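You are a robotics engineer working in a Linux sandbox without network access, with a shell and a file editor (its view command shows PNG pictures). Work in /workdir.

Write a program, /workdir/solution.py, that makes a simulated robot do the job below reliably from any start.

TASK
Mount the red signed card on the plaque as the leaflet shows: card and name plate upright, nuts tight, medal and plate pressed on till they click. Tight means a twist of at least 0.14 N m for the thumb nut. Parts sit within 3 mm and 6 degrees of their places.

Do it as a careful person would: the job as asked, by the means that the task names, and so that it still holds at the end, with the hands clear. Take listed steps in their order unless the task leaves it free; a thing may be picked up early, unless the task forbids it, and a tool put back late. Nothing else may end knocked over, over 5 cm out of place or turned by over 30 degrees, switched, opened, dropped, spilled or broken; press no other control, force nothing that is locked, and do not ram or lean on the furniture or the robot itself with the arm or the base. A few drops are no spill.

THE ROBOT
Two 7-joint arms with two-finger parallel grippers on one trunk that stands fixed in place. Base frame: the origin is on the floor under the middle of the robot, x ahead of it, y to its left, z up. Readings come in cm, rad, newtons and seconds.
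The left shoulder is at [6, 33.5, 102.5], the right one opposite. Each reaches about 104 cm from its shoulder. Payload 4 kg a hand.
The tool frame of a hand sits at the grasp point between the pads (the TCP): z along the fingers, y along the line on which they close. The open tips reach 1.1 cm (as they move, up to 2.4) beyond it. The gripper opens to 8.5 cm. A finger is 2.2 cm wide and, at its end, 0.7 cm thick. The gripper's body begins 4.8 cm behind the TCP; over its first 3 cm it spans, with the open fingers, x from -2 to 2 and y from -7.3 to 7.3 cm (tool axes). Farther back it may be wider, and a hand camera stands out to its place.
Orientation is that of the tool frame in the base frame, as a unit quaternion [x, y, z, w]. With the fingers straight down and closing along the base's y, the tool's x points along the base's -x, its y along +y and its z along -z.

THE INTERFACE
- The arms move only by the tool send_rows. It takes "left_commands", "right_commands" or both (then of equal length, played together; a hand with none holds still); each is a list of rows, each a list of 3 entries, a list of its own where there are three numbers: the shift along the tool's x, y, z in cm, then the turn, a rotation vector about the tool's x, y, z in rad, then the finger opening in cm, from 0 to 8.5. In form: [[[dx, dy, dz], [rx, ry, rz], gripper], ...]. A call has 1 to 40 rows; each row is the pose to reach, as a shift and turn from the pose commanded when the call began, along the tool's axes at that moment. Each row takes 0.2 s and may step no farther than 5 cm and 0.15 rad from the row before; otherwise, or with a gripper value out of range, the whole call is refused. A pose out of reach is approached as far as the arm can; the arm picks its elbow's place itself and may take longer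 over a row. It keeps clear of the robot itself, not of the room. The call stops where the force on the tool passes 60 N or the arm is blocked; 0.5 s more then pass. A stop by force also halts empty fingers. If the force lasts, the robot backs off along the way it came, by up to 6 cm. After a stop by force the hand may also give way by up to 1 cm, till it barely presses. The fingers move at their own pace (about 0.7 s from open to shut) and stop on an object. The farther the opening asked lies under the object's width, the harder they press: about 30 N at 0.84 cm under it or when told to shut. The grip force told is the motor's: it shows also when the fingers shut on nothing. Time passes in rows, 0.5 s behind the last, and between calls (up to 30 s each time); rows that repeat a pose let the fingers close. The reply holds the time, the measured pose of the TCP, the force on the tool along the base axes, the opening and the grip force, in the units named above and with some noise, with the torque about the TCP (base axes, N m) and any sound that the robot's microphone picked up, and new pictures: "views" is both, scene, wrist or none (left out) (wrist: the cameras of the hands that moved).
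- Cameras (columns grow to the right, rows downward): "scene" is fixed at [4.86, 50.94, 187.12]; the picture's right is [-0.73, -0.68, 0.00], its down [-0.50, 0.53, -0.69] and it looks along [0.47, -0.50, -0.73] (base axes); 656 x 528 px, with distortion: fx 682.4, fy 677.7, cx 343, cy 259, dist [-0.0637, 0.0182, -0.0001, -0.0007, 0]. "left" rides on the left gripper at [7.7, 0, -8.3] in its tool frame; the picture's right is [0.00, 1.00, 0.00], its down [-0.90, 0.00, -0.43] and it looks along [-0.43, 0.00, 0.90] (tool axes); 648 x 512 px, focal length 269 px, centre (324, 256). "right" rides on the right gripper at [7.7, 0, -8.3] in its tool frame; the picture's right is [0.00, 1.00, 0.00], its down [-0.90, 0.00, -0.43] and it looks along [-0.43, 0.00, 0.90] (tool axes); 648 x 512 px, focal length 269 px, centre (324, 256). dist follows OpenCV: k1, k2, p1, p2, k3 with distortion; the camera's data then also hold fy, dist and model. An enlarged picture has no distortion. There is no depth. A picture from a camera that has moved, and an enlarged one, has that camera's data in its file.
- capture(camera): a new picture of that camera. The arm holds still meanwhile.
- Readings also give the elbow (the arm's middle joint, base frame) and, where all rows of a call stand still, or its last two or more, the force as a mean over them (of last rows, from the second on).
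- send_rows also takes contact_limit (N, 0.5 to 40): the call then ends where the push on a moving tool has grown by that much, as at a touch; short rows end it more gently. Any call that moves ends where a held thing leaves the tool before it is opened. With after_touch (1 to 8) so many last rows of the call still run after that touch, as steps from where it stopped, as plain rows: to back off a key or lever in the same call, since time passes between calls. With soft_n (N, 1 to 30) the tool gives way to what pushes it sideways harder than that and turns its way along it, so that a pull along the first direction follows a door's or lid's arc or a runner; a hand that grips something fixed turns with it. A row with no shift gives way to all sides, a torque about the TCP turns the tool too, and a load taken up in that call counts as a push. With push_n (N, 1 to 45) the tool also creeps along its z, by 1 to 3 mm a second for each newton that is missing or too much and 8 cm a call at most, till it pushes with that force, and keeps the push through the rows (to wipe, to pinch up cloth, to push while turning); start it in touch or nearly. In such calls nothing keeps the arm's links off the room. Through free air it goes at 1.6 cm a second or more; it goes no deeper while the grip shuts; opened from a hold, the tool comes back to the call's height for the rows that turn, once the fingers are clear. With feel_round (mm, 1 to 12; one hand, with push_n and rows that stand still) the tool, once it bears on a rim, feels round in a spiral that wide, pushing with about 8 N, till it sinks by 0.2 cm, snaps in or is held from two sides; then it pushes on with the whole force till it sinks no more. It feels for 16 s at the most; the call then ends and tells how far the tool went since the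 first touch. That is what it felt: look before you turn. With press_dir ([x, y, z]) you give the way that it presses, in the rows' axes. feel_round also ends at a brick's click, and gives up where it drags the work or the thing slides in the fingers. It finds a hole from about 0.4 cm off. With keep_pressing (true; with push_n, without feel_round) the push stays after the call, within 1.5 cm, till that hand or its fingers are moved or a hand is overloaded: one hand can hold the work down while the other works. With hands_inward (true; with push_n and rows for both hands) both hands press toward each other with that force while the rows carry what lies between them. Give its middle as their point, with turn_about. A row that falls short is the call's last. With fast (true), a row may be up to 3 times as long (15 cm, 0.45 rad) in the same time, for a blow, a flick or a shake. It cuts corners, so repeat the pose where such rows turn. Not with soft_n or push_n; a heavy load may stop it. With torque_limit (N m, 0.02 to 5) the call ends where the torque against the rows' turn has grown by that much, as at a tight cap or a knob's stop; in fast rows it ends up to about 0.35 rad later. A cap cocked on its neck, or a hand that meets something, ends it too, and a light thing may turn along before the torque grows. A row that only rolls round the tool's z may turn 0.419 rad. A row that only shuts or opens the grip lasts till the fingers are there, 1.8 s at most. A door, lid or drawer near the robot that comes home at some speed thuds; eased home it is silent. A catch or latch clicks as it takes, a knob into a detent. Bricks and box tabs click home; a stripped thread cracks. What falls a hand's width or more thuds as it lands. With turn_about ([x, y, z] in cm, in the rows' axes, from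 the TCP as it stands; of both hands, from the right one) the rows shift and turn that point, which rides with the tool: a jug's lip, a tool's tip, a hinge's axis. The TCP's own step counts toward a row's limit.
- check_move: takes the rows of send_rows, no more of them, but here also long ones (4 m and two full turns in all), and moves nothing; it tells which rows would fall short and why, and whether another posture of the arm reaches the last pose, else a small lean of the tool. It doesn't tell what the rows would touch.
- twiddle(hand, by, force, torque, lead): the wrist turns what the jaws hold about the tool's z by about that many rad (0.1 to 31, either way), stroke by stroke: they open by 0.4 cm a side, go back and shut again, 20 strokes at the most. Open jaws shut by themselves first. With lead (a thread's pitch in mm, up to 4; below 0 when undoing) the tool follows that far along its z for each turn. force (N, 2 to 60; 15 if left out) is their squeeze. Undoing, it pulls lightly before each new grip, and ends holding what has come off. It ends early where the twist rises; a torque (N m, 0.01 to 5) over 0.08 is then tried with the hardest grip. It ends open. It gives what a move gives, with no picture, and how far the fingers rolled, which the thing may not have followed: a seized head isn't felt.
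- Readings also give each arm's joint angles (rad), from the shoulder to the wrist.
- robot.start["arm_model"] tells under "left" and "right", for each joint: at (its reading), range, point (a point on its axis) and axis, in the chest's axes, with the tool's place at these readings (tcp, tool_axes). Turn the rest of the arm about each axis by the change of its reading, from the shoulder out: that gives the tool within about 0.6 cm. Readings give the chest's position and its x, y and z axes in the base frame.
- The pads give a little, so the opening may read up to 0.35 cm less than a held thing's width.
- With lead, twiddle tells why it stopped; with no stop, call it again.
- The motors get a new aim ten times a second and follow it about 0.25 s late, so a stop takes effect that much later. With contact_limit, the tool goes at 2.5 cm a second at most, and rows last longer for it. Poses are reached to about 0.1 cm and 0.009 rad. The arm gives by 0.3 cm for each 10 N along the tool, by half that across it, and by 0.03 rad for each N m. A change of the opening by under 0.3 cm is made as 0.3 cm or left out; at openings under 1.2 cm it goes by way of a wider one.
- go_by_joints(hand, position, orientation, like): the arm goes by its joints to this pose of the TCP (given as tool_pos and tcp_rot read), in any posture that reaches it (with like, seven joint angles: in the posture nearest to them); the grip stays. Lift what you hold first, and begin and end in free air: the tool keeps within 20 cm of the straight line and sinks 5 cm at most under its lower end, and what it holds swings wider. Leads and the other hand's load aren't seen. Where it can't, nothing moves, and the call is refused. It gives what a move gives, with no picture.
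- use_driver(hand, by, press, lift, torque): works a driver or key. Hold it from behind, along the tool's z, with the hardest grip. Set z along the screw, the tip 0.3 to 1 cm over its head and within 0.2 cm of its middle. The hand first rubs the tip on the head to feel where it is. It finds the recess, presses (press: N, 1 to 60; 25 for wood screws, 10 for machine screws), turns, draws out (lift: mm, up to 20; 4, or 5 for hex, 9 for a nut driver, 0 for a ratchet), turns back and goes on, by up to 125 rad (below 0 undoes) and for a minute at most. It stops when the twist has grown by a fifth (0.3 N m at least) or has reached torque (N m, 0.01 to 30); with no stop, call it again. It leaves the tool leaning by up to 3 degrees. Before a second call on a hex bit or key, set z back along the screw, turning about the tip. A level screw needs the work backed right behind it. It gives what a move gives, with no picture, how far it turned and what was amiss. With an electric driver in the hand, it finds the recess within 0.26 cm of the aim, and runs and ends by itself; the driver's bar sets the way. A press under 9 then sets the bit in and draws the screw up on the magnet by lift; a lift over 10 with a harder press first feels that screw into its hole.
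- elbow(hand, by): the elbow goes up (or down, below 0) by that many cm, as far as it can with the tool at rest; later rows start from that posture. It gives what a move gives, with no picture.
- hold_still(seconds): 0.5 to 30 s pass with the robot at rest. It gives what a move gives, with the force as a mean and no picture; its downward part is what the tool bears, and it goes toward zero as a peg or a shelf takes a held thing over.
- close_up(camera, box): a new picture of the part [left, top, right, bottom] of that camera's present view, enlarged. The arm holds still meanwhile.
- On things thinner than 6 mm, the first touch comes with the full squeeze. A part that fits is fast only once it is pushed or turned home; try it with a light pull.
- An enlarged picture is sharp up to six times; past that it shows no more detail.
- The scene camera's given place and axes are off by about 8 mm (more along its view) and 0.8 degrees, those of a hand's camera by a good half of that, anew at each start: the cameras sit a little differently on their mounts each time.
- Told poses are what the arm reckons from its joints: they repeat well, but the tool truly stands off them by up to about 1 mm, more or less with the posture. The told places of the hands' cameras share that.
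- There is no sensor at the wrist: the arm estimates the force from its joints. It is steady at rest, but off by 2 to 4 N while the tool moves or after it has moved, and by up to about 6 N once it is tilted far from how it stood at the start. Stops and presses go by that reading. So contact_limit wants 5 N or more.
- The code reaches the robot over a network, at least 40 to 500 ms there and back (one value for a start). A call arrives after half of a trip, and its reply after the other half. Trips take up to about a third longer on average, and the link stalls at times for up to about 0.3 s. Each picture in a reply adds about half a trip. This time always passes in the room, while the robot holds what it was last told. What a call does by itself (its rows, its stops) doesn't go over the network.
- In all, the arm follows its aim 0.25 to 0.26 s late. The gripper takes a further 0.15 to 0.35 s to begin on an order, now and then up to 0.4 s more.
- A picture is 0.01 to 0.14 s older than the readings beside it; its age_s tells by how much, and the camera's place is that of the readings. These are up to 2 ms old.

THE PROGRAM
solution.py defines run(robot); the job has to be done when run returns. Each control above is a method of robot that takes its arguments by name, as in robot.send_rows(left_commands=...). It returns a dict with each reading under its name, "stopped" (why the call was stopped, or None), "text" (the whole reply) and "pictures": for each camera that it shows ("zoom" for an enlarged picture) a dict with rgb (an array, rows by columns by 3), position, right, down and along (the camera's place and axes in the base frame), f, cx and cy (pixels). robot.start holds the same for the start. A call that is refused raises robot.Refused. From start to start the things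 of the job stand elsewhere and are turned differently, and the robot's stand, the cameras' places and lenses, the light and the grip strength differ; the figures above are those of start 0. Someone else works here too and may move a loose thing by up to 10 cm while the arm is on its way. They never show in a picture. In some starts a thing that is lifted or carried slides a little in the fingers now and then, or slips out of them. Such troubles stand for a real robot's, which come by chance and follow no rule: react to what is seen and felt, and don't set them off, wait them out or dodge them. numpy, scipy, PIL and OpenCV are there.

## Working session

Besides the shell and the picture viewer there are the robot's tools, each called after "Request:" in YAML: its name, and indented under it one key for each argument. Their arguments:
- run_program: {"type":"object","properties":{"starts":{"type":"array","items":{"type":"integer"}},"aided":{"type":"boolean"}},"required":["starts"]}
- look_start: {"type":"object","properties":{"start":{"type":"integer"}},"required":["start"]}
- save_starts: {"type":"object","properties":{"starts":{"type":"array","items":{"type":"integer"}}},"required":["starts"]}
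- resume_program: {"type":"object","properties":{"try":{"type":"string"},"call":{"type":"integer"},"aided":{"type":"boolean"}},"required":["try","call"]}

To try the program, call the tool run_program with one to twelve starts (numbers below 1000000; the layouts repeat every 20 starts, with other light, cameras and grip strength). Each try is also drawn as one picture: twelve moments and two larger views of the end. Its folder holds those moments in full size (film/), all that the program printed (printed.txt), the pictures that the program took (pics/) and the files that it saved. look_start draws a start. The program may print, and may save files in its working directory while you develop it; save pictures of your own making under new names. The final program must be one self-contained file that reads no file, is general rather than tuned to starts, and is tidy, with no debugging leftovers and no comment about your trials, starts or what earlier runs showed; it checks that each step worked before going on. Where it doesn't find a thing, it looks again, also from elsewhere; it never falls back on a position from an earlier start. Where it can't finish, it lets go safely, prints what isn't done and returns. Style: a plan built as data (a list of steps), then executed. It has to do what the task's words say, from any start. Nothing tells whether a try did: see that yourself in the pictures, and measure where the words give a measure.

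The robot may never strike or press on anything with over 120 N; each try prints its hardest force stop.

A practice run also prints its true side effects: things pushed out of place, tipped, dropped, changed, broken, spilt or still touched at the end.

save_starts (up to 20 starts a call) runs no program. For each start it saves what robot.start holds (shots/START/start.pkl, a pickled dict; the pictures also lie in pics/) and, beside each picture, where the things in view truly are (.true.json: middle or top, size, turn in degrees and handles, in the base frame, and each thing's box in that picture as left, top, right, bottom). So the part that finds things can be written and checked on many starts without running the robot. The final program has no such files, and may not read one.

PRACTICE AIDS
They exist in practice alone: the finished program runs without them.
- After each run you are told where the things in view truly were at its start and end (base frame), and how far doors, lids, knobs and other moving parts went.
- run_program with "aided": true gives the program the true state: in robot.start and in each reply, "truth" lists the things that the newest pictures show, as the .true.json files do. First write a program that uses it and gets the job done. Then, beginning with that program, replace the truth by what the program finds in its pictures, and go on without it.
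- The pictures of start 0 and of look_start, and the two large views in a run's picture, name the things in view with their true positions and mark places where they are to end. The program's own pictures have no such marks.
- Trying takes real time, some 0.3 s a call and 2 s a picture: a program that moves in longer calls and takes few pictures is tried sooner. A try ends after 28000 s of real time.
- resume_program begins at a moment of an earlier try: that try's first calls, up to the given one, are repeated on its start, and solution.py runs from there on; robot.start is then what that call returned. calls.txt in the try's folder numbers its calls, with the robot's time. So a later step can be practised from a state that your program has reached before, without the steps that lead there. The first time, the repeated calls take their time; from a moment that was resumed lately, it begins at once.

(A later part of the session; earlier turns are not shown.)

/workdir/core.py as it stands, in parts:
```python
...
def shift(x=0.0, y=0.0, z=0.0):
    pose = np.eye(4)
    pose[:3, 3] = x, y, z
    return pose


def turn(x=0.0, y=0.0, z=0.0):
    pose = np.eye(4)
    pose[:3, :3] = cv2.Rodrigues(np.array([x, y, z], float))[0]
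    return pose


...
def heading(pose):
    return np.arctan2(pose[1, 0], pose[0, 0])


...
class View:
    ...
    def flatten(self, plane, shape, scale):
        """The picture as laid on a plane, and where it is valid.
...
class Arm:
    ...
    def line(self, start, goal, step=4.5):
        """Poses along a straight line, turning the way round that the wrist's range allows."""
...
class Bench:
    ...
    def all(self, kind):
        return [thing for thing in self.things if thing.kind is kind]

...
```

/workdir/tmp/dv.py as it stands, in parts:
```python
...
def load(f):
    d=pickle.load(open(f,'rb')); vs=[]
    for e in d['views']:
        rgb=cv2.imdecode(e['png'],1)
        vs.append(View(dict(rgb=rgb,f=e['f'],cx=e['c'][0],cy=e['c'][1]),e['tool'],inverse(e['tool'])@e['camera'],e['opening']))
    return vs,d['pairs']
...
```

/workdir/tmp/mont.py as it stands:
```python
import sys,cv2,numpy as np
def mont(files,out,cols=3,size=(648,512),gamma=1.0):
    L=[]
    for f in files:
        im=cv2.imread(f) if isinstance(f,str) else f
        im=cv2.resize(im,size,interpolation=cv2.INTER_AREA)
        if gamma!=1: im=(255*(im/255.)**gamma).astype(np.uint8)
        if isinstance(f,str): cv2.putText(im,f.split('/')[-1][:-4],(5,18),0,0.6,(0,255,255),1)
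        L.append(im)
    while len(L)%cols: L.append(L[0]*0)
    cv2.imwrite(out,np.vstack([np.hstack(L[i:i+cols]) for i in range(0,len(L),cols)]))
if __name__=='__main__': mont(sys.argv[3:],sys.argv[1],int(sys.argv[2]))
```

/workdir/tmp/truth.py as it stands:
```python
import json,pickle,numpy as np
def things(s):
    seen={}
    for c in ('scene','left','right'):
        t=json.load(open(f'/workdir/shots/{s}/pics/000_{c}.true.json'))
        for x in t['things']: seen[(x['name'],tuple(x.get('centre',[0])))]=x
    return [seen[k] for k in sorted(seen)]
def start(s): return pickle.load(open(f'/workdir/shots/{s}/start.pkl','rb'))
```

```bash
cd /workdir && sed -n '/STEP 3/,$p' runs/017_start66/log.txt | grep -v -e 'twiddle \[' -e ' above ' -e ' plaque \(left\|right\)' -e 'confirm plaque' | cut -c1-230
```

```text
 277 #138 STEP 3 set the card bed on the studs
 277 #138 plan card bed left final w 7.00 held [0.00 0.00 0.53|-90.0° t180.0°] pick [46.98 17.12 96.65|1.5° t179.9°] place [44.19 0.29 96.86|-1.8° t179.8°]
 288 #144 plan card bed left final w 7.00 held [0.00 0.00 0.53|-90.0° t180.0°] pick [46.98 17.12 96.65|1.5° t179.9°] place [44.21 0.34 96.94|-1.6° t179.8°]
 293 #147 confirm card bed [-0.022 -0.036 0.001] [-0.043 -1.091 0.015] joint 0.35 own 0.41
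 298 #150 grip card bed left [46.92 17.06 96.63|1.6° t178.7°] open 7.00 N 25.40 err [0.036 -0.014 -0.021]
 301 #153 hold card bed 0.55[-0.076 0.002 -0.007][-0.579 0.056 0.232] 0.55[-0.081 0.002 -0.015][-0.582 0.097 0.220]
 306 #156 hold card bed 0.46[-0.006 -0.004 -0.004][-0.167 0.010 0.014] 0.46[-0.005 -0.002 -0.013][-0.169 0.002 0.011]
 319 #162 insert card bed rise -0.06 off [-0.064 -0.031] F [0.100 -1.500 -0.300] N 25.60
 319 #162 insert card bed rise -0.06 off [-0.064 -0.031] F [0.100 -1.500 -0.300] N 25.60
 330 #170 accept card bed score 0.29 aside 0.12 rise -0.02 deg 1.00 [-0.070 0.092 -0.020]
 330 #170 STEP 4 lay the red card upright in the bed
 330 #170 plan red card right final w 6.35 held [0.00 0.00 1.41|90.0° t180.0°] pick [49.02 -30.14 96.67|-0.4° t179.7°] place [44.30 0.39 97.69|-1.3° t179.8°]
 342 #177 plan red card right final w 6.35 held [0.00 0.00 1.41|90.0° t180.0°] pick [49.02 -30.14 96.67|-0.4° t179.7°] place [44.28 0.35 97.60|-1.5° t179.8°]
 347 #180 confirm red card [0.011 0.003 0.002] [-0.113 0.132 -0.035] joint 0.65 own 0.74
 352 #183 grip red card right [49.09 -30.11 96.66|-0.3° t179.7°] open 6.36 N 18.50 err [-0.054 0.033 -0.014]
 355 #186 hold red card 0.74[-0.029 -0.020 -0.006][0.162 -0.039 -0.056] 0.76[-0.016 -0.027 -0.031][0.129 0.142 -0.107]
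 361 #189 hold red card 0.73[0.001 -0.003 -0.006][0.081 0.080 0.026] 0.75[0.009 -0.004 -0.021][0.061 0.184 0.003]
 370 #194 insert red card rise 0.16 off [0.008 -0.006] F [0.400 -0.800 6.700] N 18.50
 370 #194 insert red card rise 0.16 off [0.008 -0.006] F [0.400 -0.800 6.700] N 18.50
 380 #202 accept red card score 0.55 aside 0.03 rise 0.05 deg 1.00 [0.018 0.022 0.053]
 380 #202 STEP 5 set the cover on the studs
 380 #202 plan cover left final w 7.00 held [0.00 0.00 1.11|-90.0° t180.0°] pick [46.74 27.49 96.73|1.4° t179.9°] place [44.18 0.26 98.03|-1.8° t179.8°]
 393 #209 plan cover left final w 7.00 held [0.00 0.00 1.11|-90.0° t180.0°] pick [46.74 27.49 96.73|1.4° t179.9°] place [44.24 0.31 98.10|-1.6° t179.8°]
 398 #212 confirm cover [-0.059 0.002 -0.006] [-0.009 0.084 -0.021] joint 0.61 own 0.71
 404 #215 grip cover left [46.70 27.53 96.73|1.5° t179.7°] open 7.00 N 27.90 err [-0.022 0.033 0.004]
 407 #218 hold cover 0.64[-0.021 0.004 -0.003][0.107 -0.049 0.088] 0.64[-0.022 0.004 -0.003][0.101 -0.045 0.088]
 413 #221 hold cover 0.70[-0.005 0.004 -0.002][0.149 0.016 0.005] 0.70[-0.005 0.004 -0.002][0.148 0.018 0.004]
 423 #226 insert cover rise -0.01 off [0.004 -0.007] F [-0.200 -0.800 0.800] N 28.50
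 423 #226 insert cover rise -0.01 off [0.004 -0.007] F [-0.200 -0.800 0.800] N 28.50
 434 #234 accept cover score 0.61 aside 0.06 rise 0.00 deg 0.41 [-0.018 0.054 0.003]
 434 #234 STEP 6 screw thumb nut 1 down tight
 434 #234 plan thumb nut left final w 2.06 held [-0.00 0.00 1.42|-30.0° t180.0°] pick [36.85 24.52 96.66|-12.7° t179.6°] place [38.59 2.77 99.79|-31.6° t179.8°]
 441 #237 confirm thumb nut [0.014 0.007 -0.046] [-0.117 0.239 -0.589] joint 0.69 own 0.78
 447 #240 grip thumb nut left [36.87 24.55 96.60|-13.3° t179.7°] open 2.04 N 25.50 err [0.000 0.020 -0.013]
 450 #243 hold thumb nut 0.86[-0.041 0.014 -0.006][-0.031 -0.443 0.001] 0.87[-0.029 0.013 -0.030][-0.024 -0.068 0.001]
 455 #246 hold thumb nut 0.83[-0.003 0.001 -0.001][0.005 0.138 0.000] 0.84[0.011 0.001 -0.023][0.009 0.314 0.000]
 463 #251    > send_rows stopped in row 10 (left hand): TOUCH
 463 #251 insert thumb nut rise 0.56 off [0.020 -0.018] F [-1.300 -1.200 0.700] N 23.70
 463 #251 insert thumb nut rise 0.56 off [0.020 -0.018] F [-1.300 -1.200 0.700] N 23.70
 644 #254    > twiddle stopped: the twist at the wrist rose to the torque asked for
 656 #262 accept thumb nut score 0.64 aside 0.03 rise -0.01 deg 1.62 [0.012 -0.023 -0.013]
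 656 #262 STEP 7 screw thumb nut 2 down tight
 656 #262 plan thumb nut left final w 2.06 held [-0.00 0.00 1.42|-30.0° t180.0°] pick [37.02 19.51 96.66|-12.8° t179.4°] place [49.84 -2.10 99.83|-31.7° t179.8°]
 662 #265 confirm thumb nut [-0.039 0.017 0.012] [-1.365 -1.518 0.223] joint 0.65 own 0.76
 667 #268 grip thumb nut left [37.00 19.52 96.63|-12.4° t178.6°] open 2.04 N 24.80 err [-0.064 -0.012 -0.043]
 670 #271 hold thumb nut 0.89[-0.030 0.011 -0.004][-0.060 -1.057 0.016] 0.89[-0.027 0.010 -0.009][-0.060 -1.331 0.022]
 676 #274 hold thumb nut 0.83[-0.001 0.002 -0.001][-0.040 -0.161 0.014] 0.83[0.006 0.002 -0.011][-0.038 -0.228 0.014]
 684 #279    > send_rows stopped in row 11 (left hand): TOUCH
 684 #279 insert thumb nut rise 0.57 off [0.045 -0.079] F [-1.700 -1.200 -0.100] N 23.40
 684 #279 insert thumb nut rise 0.57 off [0.045 -0.079] F [-1.700 -1.200 -0.100] N 23.40
 866 #282    > twiddle stopped: the twist at the wrist rose to the torque asked for
 874 #289 accept thumb nut score 0.65 aside 0.01 rise 0.01 deg 5.00 [0.006 0.000 0.007]
 874 #289 STEP 8 screw thumb nut 3 down tight
 874 #289 plan thumb nut left final w 2.06 held [0.00 0.00 1.42|-60.0° t180.0°] pick [37.11 14.54 96.70|-43.8° t179.9°] place [50.00 2.49 99.81|-31.7° t179.8°]
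 879 #292 confirm thumb nut [0.008 -0.006 0.001] [-0.303 -0.493 0.145] joint 0.50 own 0.10
 879 #292 SETBACK the thumb nut is not where it was
 909 #311 sighting thumb nut 0.66 [42.08 16.72 94.53|0.0° t0.0°]
 920 #318 plan thumb nut left final w 2.06 held [0.00 0.00 1.42|0.0° t180.0°] pick [41.89 16.67 96.65|6.7° t179.7°] place [50.00 2.49 99.81|-31.7° t179.8°]
 927 #321 confirm thumb nut [-0.001 -0.001 0.007] [0.037 -0.023 -0.185] joint 0.81 own 0.79
 932 #324 grip thumb nut left [41.90 16.69 96.61|6.7° t179.5°] open 2.01 N 25.20 err [-0.023 0.026 -0.050]
 936 #327 hold thumb nut 0.84[-0.048 0.016 -0.007][-0.015 -0.577 0.002] 0.87[-0.020 0.016 -0.057][-0.010 -0.139 0.000]
 940 #330 hold thumb nut 0.81[-0.003 0.002 -0.002][0.005 0.144 0.003] 0.82[0.023 0.001 -0.041][0.012 0.389 0.002]
 949 #335    > send_rows stopped in row 11 (left hand): TOUCH
 949 #335 insert thumb nut rise 0.57 off [-0.008 -0.024] F [0.300 -1.400 1.200] N 23.70
 949 #335 insert thumb nut rise 0.57 off [-0.008 -0.024] F [0.300 -1.400 1.200] N 23.70
1130 #338    > twiddle stopped: the twist at the wrist rose to the torque asked for
1139 #345 accept thumb nut score 0.68 aside 0.01 rise 0.01 deg 1.01 [0.002 -0.010 0.006]
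1139 #345 STEP 9 screw thumb nut 4 down tight
1139 #345 plan thumb nut left final w 2.06 held [-0.00 0.00 1.42|-30.0° t180.0°] pick [33.28 29.31 95.82|-4.3° t179.7°] place [38.47 -1.76 99.79|-61.5° t179.8°]
1144 #348 confirm thumb nut [-0.001 -0.008 0.029] [-0.150 -0.100 -0.574] joint 0.72 own 0.70
1150 #351 grip thumb nut left [33.30 29.31 95.85|-4.9° t179.7°] open 2.01 N 25.30 err [-0.016 0.011 -0.000]
1151 #352    > send_rows stopped in row 4 (left hand): the held thing left the tool
1153 #354 SETBACK the thumb nut has slipped out of the fingers
1161 #360 plan thumb nut left final w 2.06 held [0.00 0.00 1.42|0.0° t180.0°] pick [33.31 29.60 95.86|3.9° t179.5°] place [38.47 -1.76 99.79|-61.5° t179.8°]
1168 #363 confirm thumb nut [-0.001 0.000 -0.000] [0.170 0.031 -0.211] joint 0.73 own 0.71
1173 #366 grip thumb nut left [33.34 29.56 95.87|3.4° t179.6°] open 2.04 N 25.20 err [-0.023 -0.033 0.013]
1176 #369 hold thumb nut 0.91[-0.011 0.011 -0.001][-0.052 -0.220 0.010] 0.92[-0.022 0.012 0.016][-0.058 -0.357 0.016]
1184 #372 hold thumb nut 0.81[-0.000 0.001 0.001][-0.013 0.098 0.005] 0.81[-0.019 0.001 0.027][-0.022 -0.001 0.005]
1192 #377    > send_rows stopped in row 10 (left hand): TOUCH
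1192 #377 insert thumb nut rise 0.62 off [0.017 -0.035] F [-1.000 -1.000 -0.200] N 22.90
1192 #377 insert thumb nut rise 0.62 off [0.017 -0.035] F [-1.000 -1.000 -0.200] N 22.90
1374 #380    > twiddle stopped: the twist at the wrist rose to the torque asked for
1384 #387 accept thumb nut score 0.65 aside 0.03 rise -0.03 deg 4.19 [0.027 0.002 -0.028]
1384 #387 STEP 10 press the medal on
1384 #387 plan medal right final w 3.60 held [0.00 0.00 1.68|-60.0° t180.0°] pick [52.86 -37.59 96.20|5.1° t179.7°] place [47.56 -8.67 97.58|28.5° t179.8°]
1396 #394 plan medal right final w 3.60 held [0.00 0.00 1.68|-60.0° t180.0°] pick [52.86 -37.59 96.20|5.1° t179.7°] place [47.51 -8.72 97.55|28.3° t179.8°]
1401 #397 confirm medal [0.020 0.013 -0.000] [0.104 0.239 -0.400] joint 0.65 own 0.81
1407 #400 grip medal right [52.89 -37.53 96.20|5.0° t179.7°] open 3.60 N 26.00 err [-0.011 0.041 -0.002]
1410 #403 hold medal 0.83[-0.010 -0.015 -0.002][0.127 -0.004 -0.005] 0.83[-0.004 -0.014 -0.010][0.126 0.098 0.011]
1416 #406 hold medal 0.82[-0.001 -0.001 -0.001][0.114 -0.104 -0.001] 0.82[0.002 -0.001 -0.006][0.112 -0.032 0.012]
1425 #411 insert medal rise 0.31 off [0.035 0.012] F [0.100 -1.400 8.200] N 25.10
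1425 #411 insert medal rise 0.31 off [0.035 0.012] F [0.100 -1.400 8.200] N 25.10
1435 #415    > send_rows heard: snap
1437 #416 press right sank 0.16 F [-9.000 -4.300 54.000] False
1441 #418 SHORT right [44.59 -11.50 108.44|37.8° t159.9°] [44.59 -11.63 107.72|37.8° t160.5°] [0.353 0.084 -0.117 1.728 -0.059 0.995 0.216] (np.float64(22.963700769193224), np.float64(1.006687378746849), np.float64(-0.223574881159
1448 #424 accept medal score 0.38 aside 0.04 rise 0.07 deg 4.31 [0.006 0.038 0.065]
1448 #424 STEP 11 press the name plate on, upright
1448 #424 plan name plate right final w 5.40 held [0.00 0.00 1.41|90.0° t180.0°] pick [43.63 -39.49 95.88|8.0° t178.0°] place [40.30 -8.51 97.25|-1.6° t179.8°]
1453 #427 confirm name plate [0.002 -0.004 0.033] [-0.041 1.393 -0.097] joint 0.53 own 0.52
1459 #430 grip name plate right [43.75 -39.57 96.01|8.1° t178.7°] open 5.41 N 31.40 err [-0.105 -0.062 0.099]
1462 #433 hold name plate 0.47[-0.027 0.001 -0.003][-0.259 1.383 0.283] 0.58[0.348 0.000 -0.480][-0.141 4.015 0.122]
1466 #434    > send_rows stopped in row 7 (right hand): the held thing left the tool
1466 #434 SETBACK the right hand was stopped on its way
1499 #454 sighting name plate 0.65 [42.40 -29.59 94.83|-83.7° t0.0°]
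1509 #460 plan name plate right final w 5.40 held [0.00 0.00 1.41|90.0° t180.0°] pick [42.43 -29.44 96.69|6.1° t178.8°] place [40.30 -8.51 97.25|-1.6° t179.8°]
1516 #463 confirm name plate [-0.009 -0.002 0.031] [2.030 -0.040 -0.141] joint 0.50 own 0.58
1523 #466 grip name plate right [42.41 -29.47 96.72|6.2° t179.0°] open 5.41 N 31.40 err [-0.036 -0.029 0.002]
1526 #469 hold name plate 0.49[-0.022 0.006 -0.002][-0.278 0.829 0.301] 0.61[0.437 0.000 -0.577][-0.215 4.313 0.194]
1531 #472 hold name plate 0.63[-0.005 -0.000 -0.001][0.320 -1.363 -0.178] 0.63[-0.014 0.000 0.011][0.352 -1.528 -0.162]
1534 #474 SETBACK the name plate has slid too far in the fingers
1539 #476    > send_rows stopped in row 10 (right hand): the held thing left the tool
1539 #476 SETBACK the right hand was stopped on its way
1547 #482 plan name plate right final w 5.40 held [0.00 0.00 1.41|90.0° t180.0°] pick [41.13 -25.47 96.74|25.6° t178.6°] place [40.31 -8.51 97.24|-1.6° t179.8°]
1555 #485 confirm name plate [-0.009 -0.003 -0.025] [1.259 0.828 0.199] joint 0.49 own 0.53
1560 #488 grip name plate right [41.12 -25.52 96.74|25.7° t178.7°] open 5.41 N 31.50 err [-0.012 -0.022 0.028]
1563 #491 SETBACK the name plate has slipped out of the fingers
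1571 #497 plan name plate right final w 5.40 held [0.00 0.00 1.41|90.0° t180.0°] pick [41.15 -25.59 96.68|26.6° t178.8°] place [40.31 -8.51 97.24|-1.6° t179.8°]
1579 #500 confirm name plate [-0.007 0.004 0.074] [2.511 -0.339 0.101] joint 0.50 own 0.57
1585 #503 grip name plate right [41.05 -25.56 96.72|26.7° t178.6°] open 5.41 N 31.20 err [0.009 0.057 -0.034]
1588 #506 hold name plate 0.50[0.006 0.008 0.002][-0.027 0.756 0.022] 0.61[0.464 0.000 -0.573][-0.023 4.173 0.029]
1594 #509 hold name plate 0.60[-0.005 0.000 -0.002][0.260 -1.270 -0.127] 0.60[-0.013 0.000 0.009][0.291 -1.422 -0.118]
1596 #511 SETBACK the name plate has slid too far in the fingers
1604 #515 hold name plate 0.61[0.005 0.000 0.001][-0.125 1.223 0.167] 0.61[0.006 0.000 -0.001][-0.140 1.292 0.154]
1608 #516    > send_rows stopped in row 9 (right hand): TOUCH
1608 #516 laid [41.81 -25.03 95.88|-30.3° t1.2°] goal [41.80 -25.01 95.23|-29.9° t0.0°] tool [41.59 -25.39 96.74|59.7° t177.0°]
1619 #524 plan name plate right final w 5.40 held [0.00 0.00 1.41|90.0° t180.0°] pick [41.43 -25.54 96.73|59.4° t177.9°] place [40.31 -8.51 97.25|-1.6° t179.8°]
1627 #527 confirm name plate [0.023 -0.013 0.035] [-0.263 -0.135 0.011] joint 0.48 own 0.56
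1634 #530 grip name plate right [41.51 -25.53 96.76|59.6° t177.8°] open 5.41 N 30.80 err [-0.042 -0.039 -0.007]
1637 #533 hold name plate 0.48[-0.005 0.001 -0.000][0.022 -0.030 -0.016] 0.65[0.390 0.000 -0.498][0.032 2.866 -0.024]
1643 #536 hold name plate 0.58[0.007 0.000 0.000][0.032 1.262 0.001] 0.59[0.037 -0.000 -0.042][0.029 1.759 0.004]
1646 #538 SETBACK the name plate has slid too far in the fingers
1646 #538 END real 3200.36 cpu 117.41
```

```bash
cd /workdir && cat tmp/dv.py tmp/viz.py | head -70; ls runs/017_start66/dbg | tail -32
```

```text
"""dv.py out.png cols pkl... : draws the fitted shapes in the saved debug views"""
from viz import *
import glob
KINDS={k.name:k for k in (plaque,leaflet,frame_rest,card_rest,other_card,bed,card,cover,nut,medal,plate)}
def load(f):
    d=pickle.load(open(f,'rb')); vs=[]
    for e in d['views']:
        rgb=cv2.imdecode(e['png'],1)
        vs.append(View(dict(rgb=rgb,f=e['f'],cx=e['c'][0],cy=e['c'][1]),e['tool'],inverse(e['tool'])@e['camera'],e['opening']))
    return vs,d['pairs']
if __name__=='__main__':
    ims=[]
    for f in sys.argv[3:]:
        sel=None
        if ':' in f: f,sel=f.split(':'); sel=[int(x) for x in sel.split(',')]
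        vs,pairs=load(f)
        for i,v in enumerate(vs):
            if sel and i not in sel and i-len(vs) not in sel: continue
            t=f.split('/')[-1][:-4]
            if pairs: ims.append(draw(KINDS[pairs[0][0]].shape,pairs[0][1],v,text=t))
            else: ims.append(v.rgb[...,::-1].copy())
    mont(ims,sys.argv[1],int(sys.argv[2]))
import sys,pickle,time; sys.path.insert(0,'/workdir'); sys.path.insert(0,'/workdir/tmp')
import core; from core import *
from truth import things
from mont import mont
np.set_printoptions(precision=3,suppress=True,linewidth=170)
NOM=shift(7.687,0,-8.3)@turn(y=-0.4444)@turn(z=np.pi/2)
def camof(j):
    c=placed(np.eye(4),j['position']); c[:3,:3]=Rotation.from_matrix(np.c_[j['right'],j['down'],j['along']]).as_matrix(); return c
import os
BYTOOL=os.environ.get('BYTOOL')
def V(e,mount=None): return View(e['pic'],e['tool'] if BYTOOL else camof(e['pic'])@inverse(NOM),NOM if mount is None else mount,e['opening'])
def draw(shape,pose,v,crop=True,text=None,size=(648,512),reach=0.06,mag=1.25):
    im=v.rgb[...,::-1].copy()
    P=v.project(apply(pose,shape.hull)); lo,hi=P.min(0),P.max(0)
    if crop:
        k=min(size[0]/(hi-lo)[0],size[1]/(hi-lo)[1])/mag; o=(lo+hi)/2*k-np.array(size)/2
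    else: k=size[0]/648;o=np.zeros(2)
    im=cv2.warpAffine(im,np.array([[k,0,-o[0]],[0,k,-o[1]]]),size,flags=cv2.INTER_CUBIC)
    p,a,off,c=find_edges(shape,pose,v,reach)
    for q,f,cl in zip(v.project(apply(pose,p))*k-o,off,c):
        col=(0,255,0) if abs(f)<reach/2 and cl>0.3 else (0,0,255)
        cv2.circle(im,tuple(int(x) for x in q*16),12,col,-1,cv2.LINE_AA,4)
    if text: cv2.putText(im,text,(4,16),0,.55,(0,255,255),1)
    return im
def tpose(t,dz):
    return shift(*t['centre'])@turn(z=np.radians(t['yaw']))@shift(z=dz)
KN={'walnut plaque':(plaque,-0.1),'card bed':(bed,.6),'acrylic cover':(cover,.3),'signed card':(card,.2),'football medal':(medal,.75),'name plate':(plate,.75),'thumb nut':(nut,.7)}
import re,ast
def truths(s):
    """complete truth of a layout from the aided pictures of a collection"""
    T={}
    for t in things(s%20): T[(t['name'],tuple(np.round(t.get('centre',[0]))))]=t
    try:
        for e in pickle.load(open(f'/workdir/data/d{s}.pkl','rb')):
            tr=e['truth']; tr=tr['things'] if isinstance(tr,dict) else tr
            for t in tr or []:
                if 'yaw' in t and not any(u['name']==t['name'] and np.linalg.norm(np.subtract(u['centre'],t['centre']))<1 for u in T.values()): T[(t['name'],tuple(t['centre']))]=t
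    except FileNotFoundError: pass
    return list(T.values())
0363_confirm_thumb_nut.pkl
0369_hold_thumb_nut.pkl
0372_hold_thumb_nut.pkl
0374_confirm_plaque.pkl
0387_accept_thumb_nut.pkl
0397_confirm_medal.pkl
0403_hold_medal.pkl
0406_hold_medal.pkl
0408_confirm_plaque.pkl
0424_accept_medal.pkl
0427_confirm_name_plate.pkl
0433_hold_name_plate.pkl
0440_inspect_name_plate.pkl
0454_overview.pkl
0460_inspect_name_plate.pkl
0463_confirm_name_plate.pkl
0469_hold_name_plate.pkl
0472_hold_name_plate.pkl
0474_confirm_plaque.pkl
0482_inspect_name_plate.pkl
0485_confirm_name_plate.pkl
0497_inspect_name_plate.pkl
0500_confirm_name_plate.pkl
0506_hold_name_plate.pkl
0509_hold_name_plate.pkl
0511_confirm_plaque.pkl
0515_hold_name_plate.pkl
0524_inspect_name_plate.pkl
0527_confirm_name_plate.pkl
0533_hold_name_plate.pkl
0536_hold_name_plate.pkl
0538_confirm_plaque.pkl
```

View /workdir/runs/017_start60/film.png

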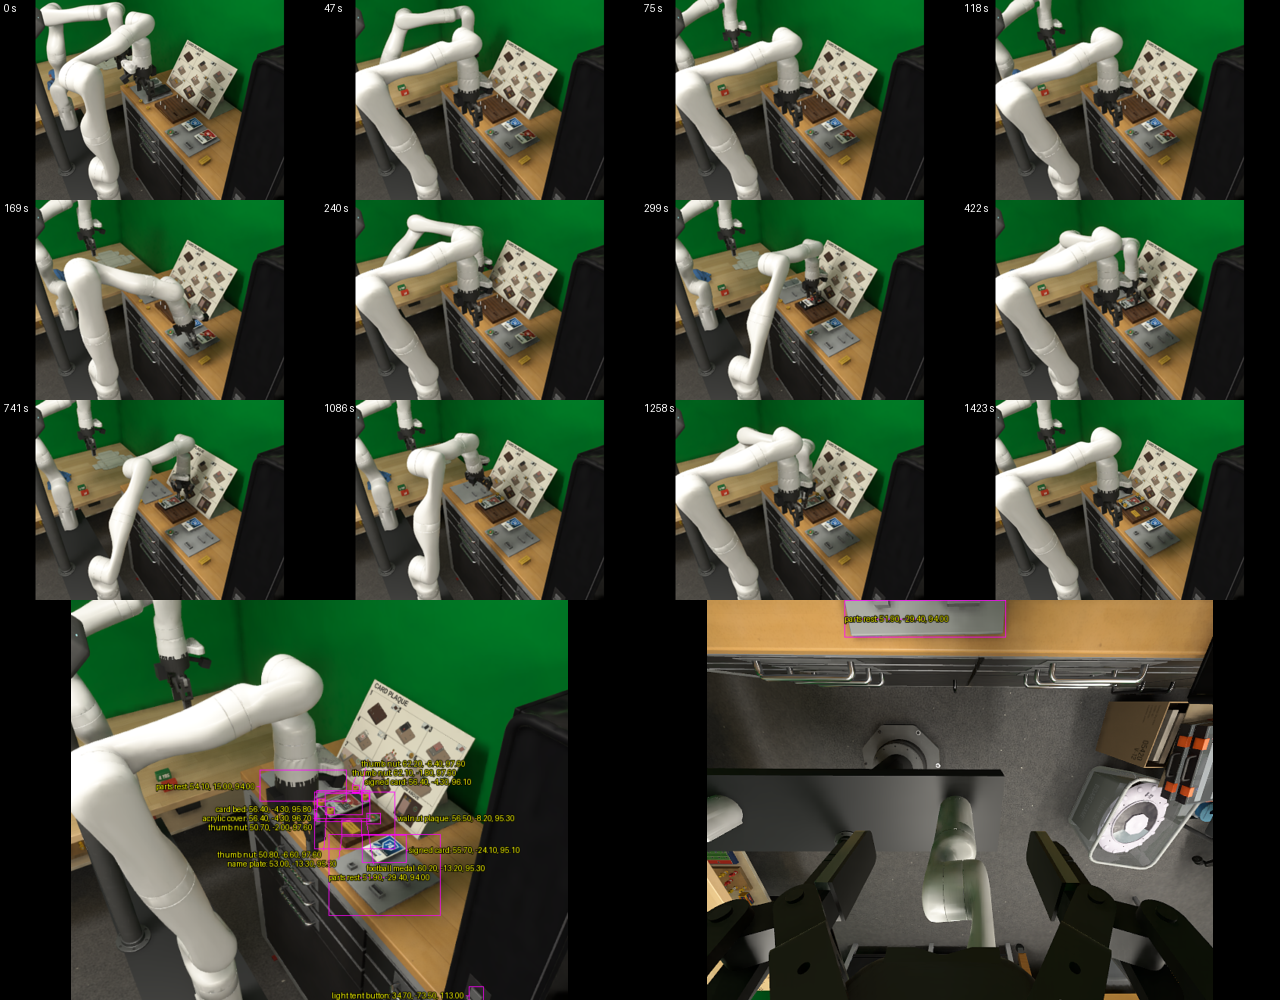

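```bash
cd /workdir/tmp && R=../runs/017_start66/dbg; python dv.py /tmp/a.png 3 $R/0427_confirm_name_plate.pkl:-1 $R/0433_hold_name_plate.pkl $R/0469_hold_name_plate.pkl $R/0472_hold_name_plate.pkl $R/0533_hold_name_plate.pkl ../runs/017_start60/dbg/0493_accept_name_plate.pkl:0; python - <<'E'
from dv import *
vs,p=load('../runs/017_start60/dbg/0493_accept_name_plate.pkl')
cv2.imwrite('/tmp/b.png',np.hstack([v.rgb[...,::-1] for v in vs]))
E
```

```text
(no output)
```

View /tmp/a.png

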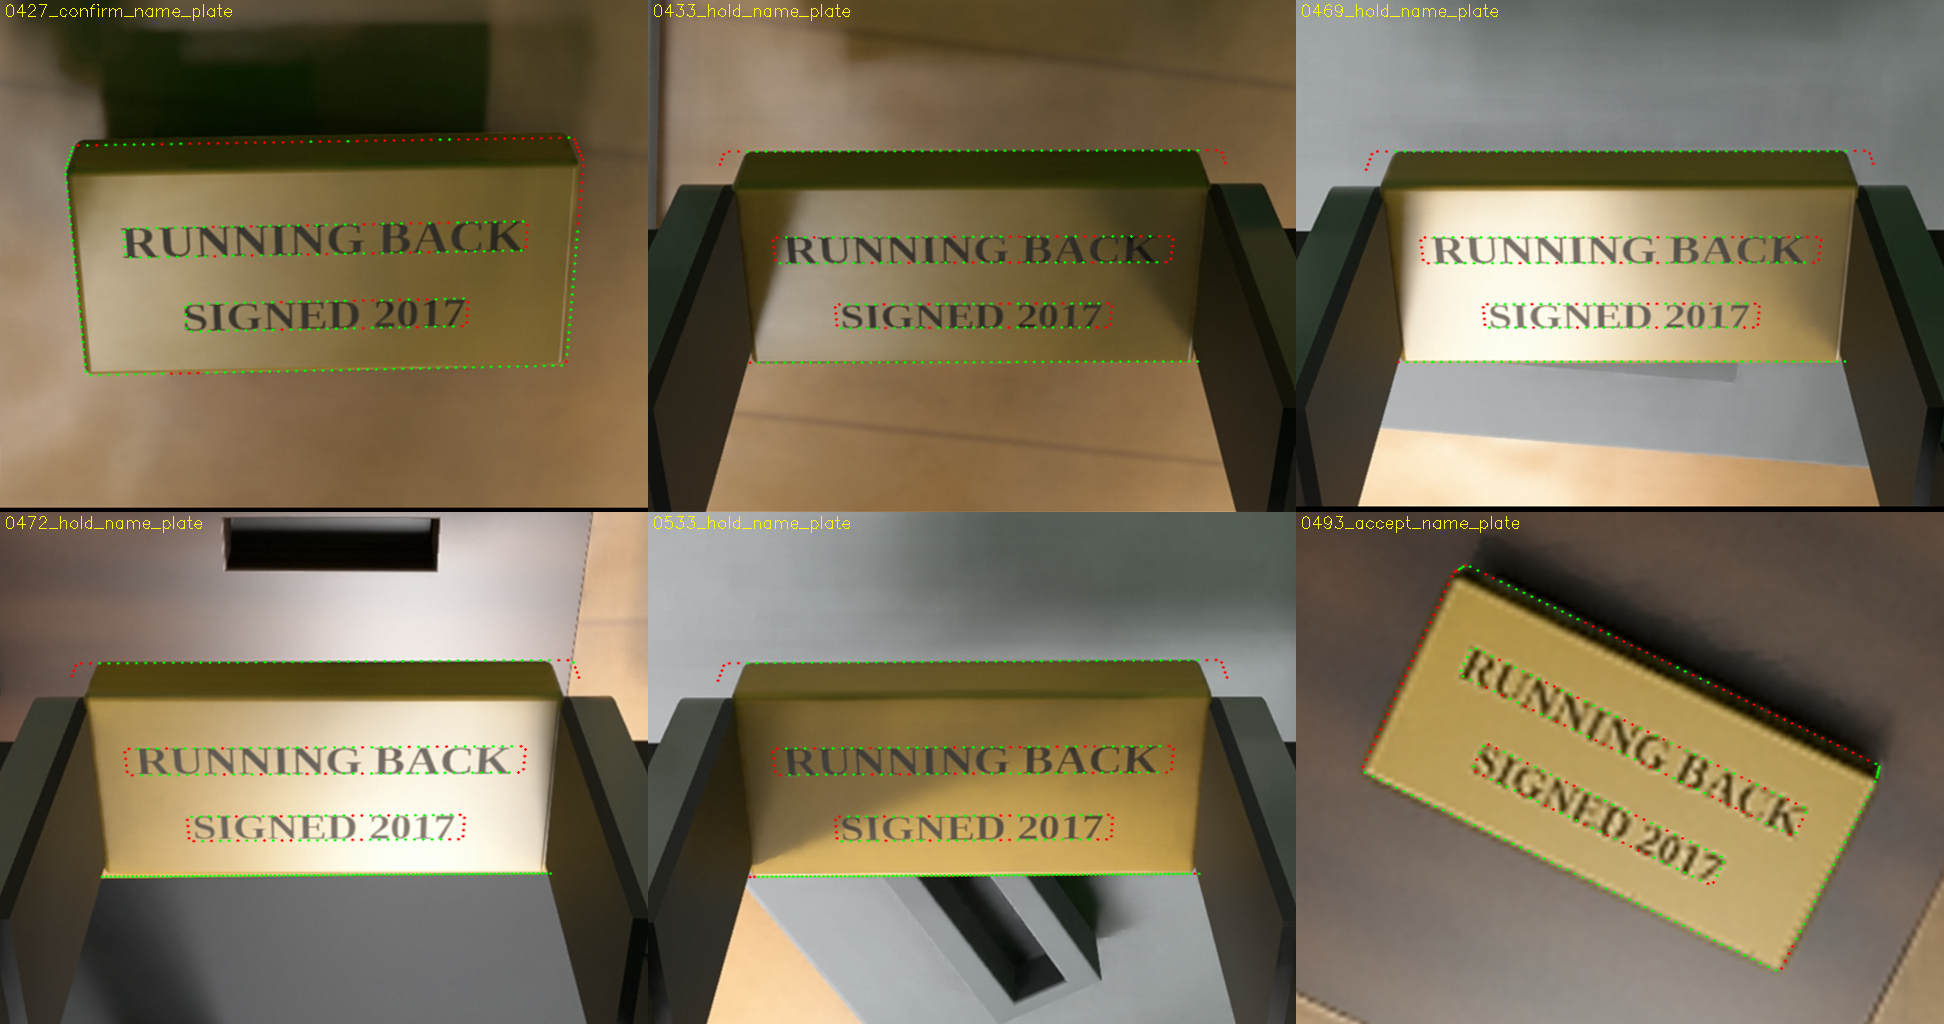

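View /tmp/b.png

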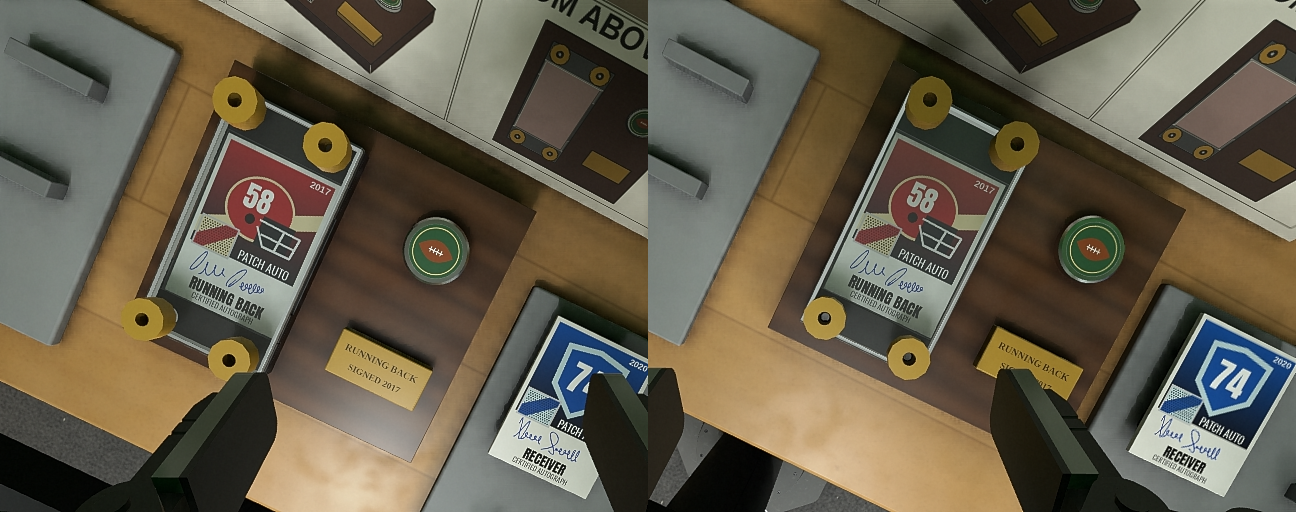

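```bash
cd /workdir/tmp && cat dims.py | head -40; python - <<'E'
from truth import things
for t in things(6): print({k:v for k,v in t.items() if k not in('box',)})
E
```

```text
from viz import *
def ball(a,b,e):
    u=np.linspace(-1,1,13); top=np.c_[-a*u,b*(1-abs(u)**e)]
    return np.vstack([top[:-1],-top[:-1]])
B={
'walnut plaque':(dict(w=18,h=16,t=2.2,sr=.3,sh=2.38,fx=-3.9,sx=2.3,sy=5.7,q=1.1,qx=5,qy=3.6,a=3.3,b=.9,ax=5,ay=-3.6),
  lambda w,h,t,sr,sh,fx,sx,sy,q,qx,qy,a,b,ax,ay:Shape([(oblong(w,h),-t,0,DARK)]+[(disc(sr,fx+i*sx,j*sy,16),0,sh,ANY) for i in(-1,1) for j in(-1,1)],[(oblong(q,q,qx,qy),0,DARK),(oblong(a,b,ax,ay),0,DARK)],.253)),
'card bed':(dict(w=7,h=13.2,t=1.2,f=.4,e=2.08,r=.35,sx=2.3,sy=5.7),
  lambda w,h,t,f,e,r,sx,sy:Shape([(oblong(w,h),-t,-f,DARK)]+[(oblong(w,e,0,j*(h-e)/2),-.5,0,DARK) for j in(-1,1)]+[(oblong(.25,1.7,i*(w-.25)/2,y),-.5,0,DARK) for i in(-1,1) for y in(-3.75,3.75)],[(disc(r,i*sx,j*sy,16),0,ANY) for i in(-1,1) for j in(-1,1)],.203)),
'acrylic cover':(dict(w=3.37,h=6.47,b=.16,t=.6,R=.52,r=.36,sx=2.3,sy=5.7),
  lambda w,h,b,t,R,r,sx,sy:Shape([(oblong(b,2*h+b,x),-t,0,LIGHT) for x in(-w,w)]+[(oblong(2*w+b,b,0,y),-t,0,LIGHT) for y in(-h,h)]+[(disc(R,i*sx,j*sy,16),-t,0,LIGHT) for i in(-1,1) for j in(-1,1)],[(disc(r,i*sx,j*sy,16),0,DARK) for i in(-1,1) for j in(-1,1)],.203)),
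'signed card':(dict(w=6.35,h=8.89,t=.3,a=5.83,b=5.58,x=0,y=1.36),lambda w,h,t,a,b,x,y:Shape([(oblong(w,h),-t,0,LIGHT)],[(oblong(a,b,x,y),0,DARK)],.203)),
'thumb nut':(dict(R=1.02,h=1.0,c=.65,H=1.4,r=.33),lambda R,h,c,H,r:Shape([(disc(R,sides=12),-h,0,ANY),(disc(c),-H,-.9,ANY)],[(disc(r),0,DARK)],.103)),
'football medal':(dict(R=1.79,h=.7,k=.1,ro=1.305,ri=1.235,a=1.01,b=.6,e=1.9),lambda R,h,k,ro,ri,a,b,e:Shape([(disc(R,sides=36),-h,-k,ANY),(disc(1.68,sides=36),-.2,0,ANY)],[(disc(ro,sides=64),0,LIGHT),(disc(ri,sides=64),0,DARK),(ball(a,b,e),0,ANY)],.153)),
'name plate':(dict(w=5.4,h=2.6,t=.7),lambda w,h,t:Shape([(oblong(w,h),-t,0,ANY)],[],.103))}
def solve(name,data,fixed=(),show=None):
    d,mk=B[name]; d=dict(d); keys=[k for k in d if k not in fixed]; poses=[p for p,_ in data]
    for it,reach in enumerate((.15,.1,.07,.05,.05,.04,.04,.04)):
        sh=mk(**d); G=[(mk(**{**d,k:d[k]+1e-5}).points-sh.points)/1e-5 for k in keys]; G=np.stack(G,-1)
        lut={tuple(p):i for i,p in enumerate(sh.points)}; J=[];r=[];w=[]
        for n,(_,vs) in enumerate(data):
            if it==0:
                ys=np.arange(3)*np.pi/18 if 'nut' in name else [0]
                poses[n]=max((fit(sh,poses[n]@turn(z=y),vs,(.25,.15,.1,.06,.04)) for y in ys),key=lambda f:f.score).pose
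            P=poses[n]
            for v in vs:
                p,a,o,c=find_edges(sh,P,v,reach); a=a@P[:3,:3]; j=np.zeros((len(p),6*len(data)+len(keys)))
                j[:,6*n:6*n+6]=np.c_[a,np.cross(p,a)]; j[:,6*len(data):]=np.einsum('ni,nik->nk',a,G[[lut[tuple(x)] for x in p]])
                J.append(j);r.append(o);w.append(c**2)
        J=np.vstack(J);r=np.hstack(r);w0=np.hstack(w);x=np.zeros(J.shape[1])
        for _ in range(5):
            w=w0/(1+((r-J@x)/(.4*reach))**2)**2; x=np.linalg.solve(J.T*w@J+.02*np.eye(len(x)),J.T*w@r)
        poses=[p@nudge(x[6*n:6*n+6]) for n,p in enumerate(poses)]
        for k,v in zip(keys,x[6*len(data):]): d[k]+=v
    print(name,{k:round(float(v),3) for k,v in d.items()},'tilts',np.round([np.degrees(tilt(p)) for p in poses],1),'z',np.round([p[2,3] for p in poses],2))
    print('   scores',np.round([fit(mk(**d),p,vs,[.04]).score for p,(_,vs) in zip(poses,data)],2))
    return mk(**d),poses
if __name__=='__main__':
    out=pickle.load(open('f1.pkl','rb'))
    for n in B:
{'name': 'acrylic cover', 'centre': [46.7, 27.5, 95.3], 'size': [7.0, 13.2, 0.6], 'yaw': -89.0, 'tilt': 0, 'foot_top_z': [95.0, 95.6]}
{'name': 'card bed', 'centre': [47.0, 17.1, 95.6], 'size': [7.0, 13.2, 1.2], 'yaw': -89.0, 'tilt': 0, 'foot_top_z': [95.0, 96.2]}
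{'name': 'card plaque leaflet', 'centre': [67.0, 3.3, 106.3], 'size': [42.0, 19.3, 26.5], 'yaw': -90.0, 'tilt': 0, 'foot_top_z': [93.0, 119.5]}
{'name': 'football medal', 'centre': [52.9, -37.6, 93.7], 'size': [3.6, 3.5, 1.5], 'yaw': -115.0, 'tilt': 0, 'foot_top_z': [93.0, 94.5]}
{'name': 'name plate', 'centre': [43.7, -39.5, 93.7], 'size': [5.4, 2.6, 1.5], 'yaw': -82.0, 'tilt': 0, 'foot_top_z': [93.0, 94.5]}
{'name': 'parts rest', 'centre': [44.4, 22.2, 94.0], 'size': [20.0, 19.0, 2.0], 'yaw': -89.0, 'tilt': 0, 'foot_top_z': [93.0, 95.0]}
{'name': 'parts rest', 'centre': [45.1, -25.0, 94.0], 'size': [20.0, 19.0, 2.0], 'yaw': -90.0, 'tilt': 0, 'foot_top_z': [93.0, 95.0]}
{'name': 'signed card', 'centre': [49.0, -30.2, 95.1], 'size': [6.4, 8.9, 0.3], 'yaw': -90.0, 'tilt': 0, 'foot_top_z': [95.0, 95.3]}
{'name': 'signed card', 'centre': [49.1, -19.8, 95.1], 'size': [6.4, 8.9, 0.3], 'yaw': -90.0, 'tilt': 0, 'foot_top_z': [95.0, 95.3]}
{'name': 'third cabinet shallow drawer', 'centre': [46.3, -0.7, 81.3], 'handles': [[28.2, -0.7, 82.8]], 'moves': 'slides', 'axis': [-1.0, 0.0, 0.0], 'now': 0.0, 'shut_open': [0.0, 32.0]}
{'name': 'third cabinet tool drawer', 'centre': [46.1, -0.7, 72.9], 'handles': [[28.2, -0.7, 74.5]], 'moves': 'slides', 'axis': [-1.0, 0.0, 0.0], 'now': 0.0, 'shut_open': [0.0, 32.0]}
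{'name': 'thumb nut', 'centre': [33.3, 29.3, 93.7], 'size': [2.1, 2.1, 1.4], 'yaw': -80.0, 'tilt': 0, 'foot_top_z': [93.0, 94.4]}
{'name': 'thumb nut', 'centre': [36.9, 24.5, 94.5], 'size': [2.1, 2.1, 1.4], 'yaw': -89.0, 'tilt': 0, 'foot_top_z': [93.8, 95.2]}
{'name': 'thumb nut', 'centre': [37.0, 19.5, 94.5], 'size': [2.1, 2.1, 1.4], 'yaw': -89.0, 'tilt': 0, 'foot_top_z': [93.8, 95.2]}
{'name': 'thumb nut', 'centre': [37.1, 14.5, 94.5], 'size': [2.1, 2.1, 1.4], 'yaw': -89.0, 'tilt': 0, 'foot_top_z': [93.8, 95.2]}
{'name': 'walnut plaque', 'centre': [44.1, -3.7, 95.3], 'size': [18.0, 16.0, 4.7], 'yaw': -91.0, 'tilt': 0, 'foot_top_z': [93.0, 97.7]}
```

```bash
cd /workdir/tmp && cat > st.py <<'E'
"""load a pickled job state offline"""
from dv import *
class FakeRobot:
    class Refused(Exception): pass
def state(path):
    names={'robot':FakeRobot(),**{k:v for k,v in vars(core).items()}}
    class U(pickle.Unpickler):
        def persistent_load(s,k): return names[k]
    return U(open(path,'rb')).load()
def fmt(x): return '[%.2f %.2f %.2f|%.1f° t%.1f°]'%(*x[:3,3],np.degrees(heading(x)),np.degrees(np.arccos(np.clip(x[2,2],-1,1))))
E
python - <<'E'
from st import *
job=state(glob.glob('../runs/017_start66/state_11_*')[0])
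for t in job.bench.things: print(t.kind.name,fmt(t.pose))
vs,_=load('../runs/017_start66/dbg/0454_overview.pkl')
print(len(vs),[v.eye for v in vs])
ims=[]
for k in (frame_rest,card_rest):
    r=job.bench.all(k)[0]
    for v in sorted(vs,key=lambda v:np.linalg.norm((v.eye-r.pose[:3,3])[:2]))[:2]:
        im,_=v.flatten(r.pose@shift(z=1.2)@turn(x=np.pi),(880,880),40); im=im[...,::-1].copy()
        for i in range(-10,11,2):
            cv2.line(im,(440+40*i,0),(440+40*i,880),(0,255,255),1); cv2.line(im,(0,440-40*i),(880,440-40*i),(0,255,255),1)
        ims.append(im)
cv2.imwrite('/tmp/a.png',np.vstack([np.hstack(ims[:2]),np.hstack(ims[2:])]))
E
```

```text
plaque [44.05 -3.61 95.15|-91.6° t0.2°]
leaflet [57.66 3.29 92.93|-89.9° t63.0°]
rest of bed and cover [44.51 22.24 93.73|-88.4° t0.0°]
rest of the cards [45.00 -25.03 93.73|-90.5° t0.1°]
red card [44.27 0.44 96.24|-91.6° t0.2°]
blue card [49.07 -19.77 95.29|-90.3° t0.4°]
medal [47.54 -8.72 95.86|-87.7° t0.2°]
name plate [43.67 -39.52 94.47|-82.0° t2.0°]
cover [44.21 0.40 96.94|-91.6° t0.2°]
card bed [44.25 0.45 96.34|-91.4° t0.2°]
thumb nut [49.78 -2.07 98.36|-76.9° t0.2°]
thumb nut [49.90 2.53 98.35|-95.9° t0.2°]
thumb nut [38.49 2.84 98.33|-76.8° t0.2°]
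thumb nut [38.39 -1.78 98.33|-77.7° t0.2°]
4 [array([ 38.207,  33.439, 140.483]), array([ 38.116,  11.419, 140.459]), array([ 37.548, -33.273, 140.523]), array([ 37.651, -11.393, 140.443])]
```

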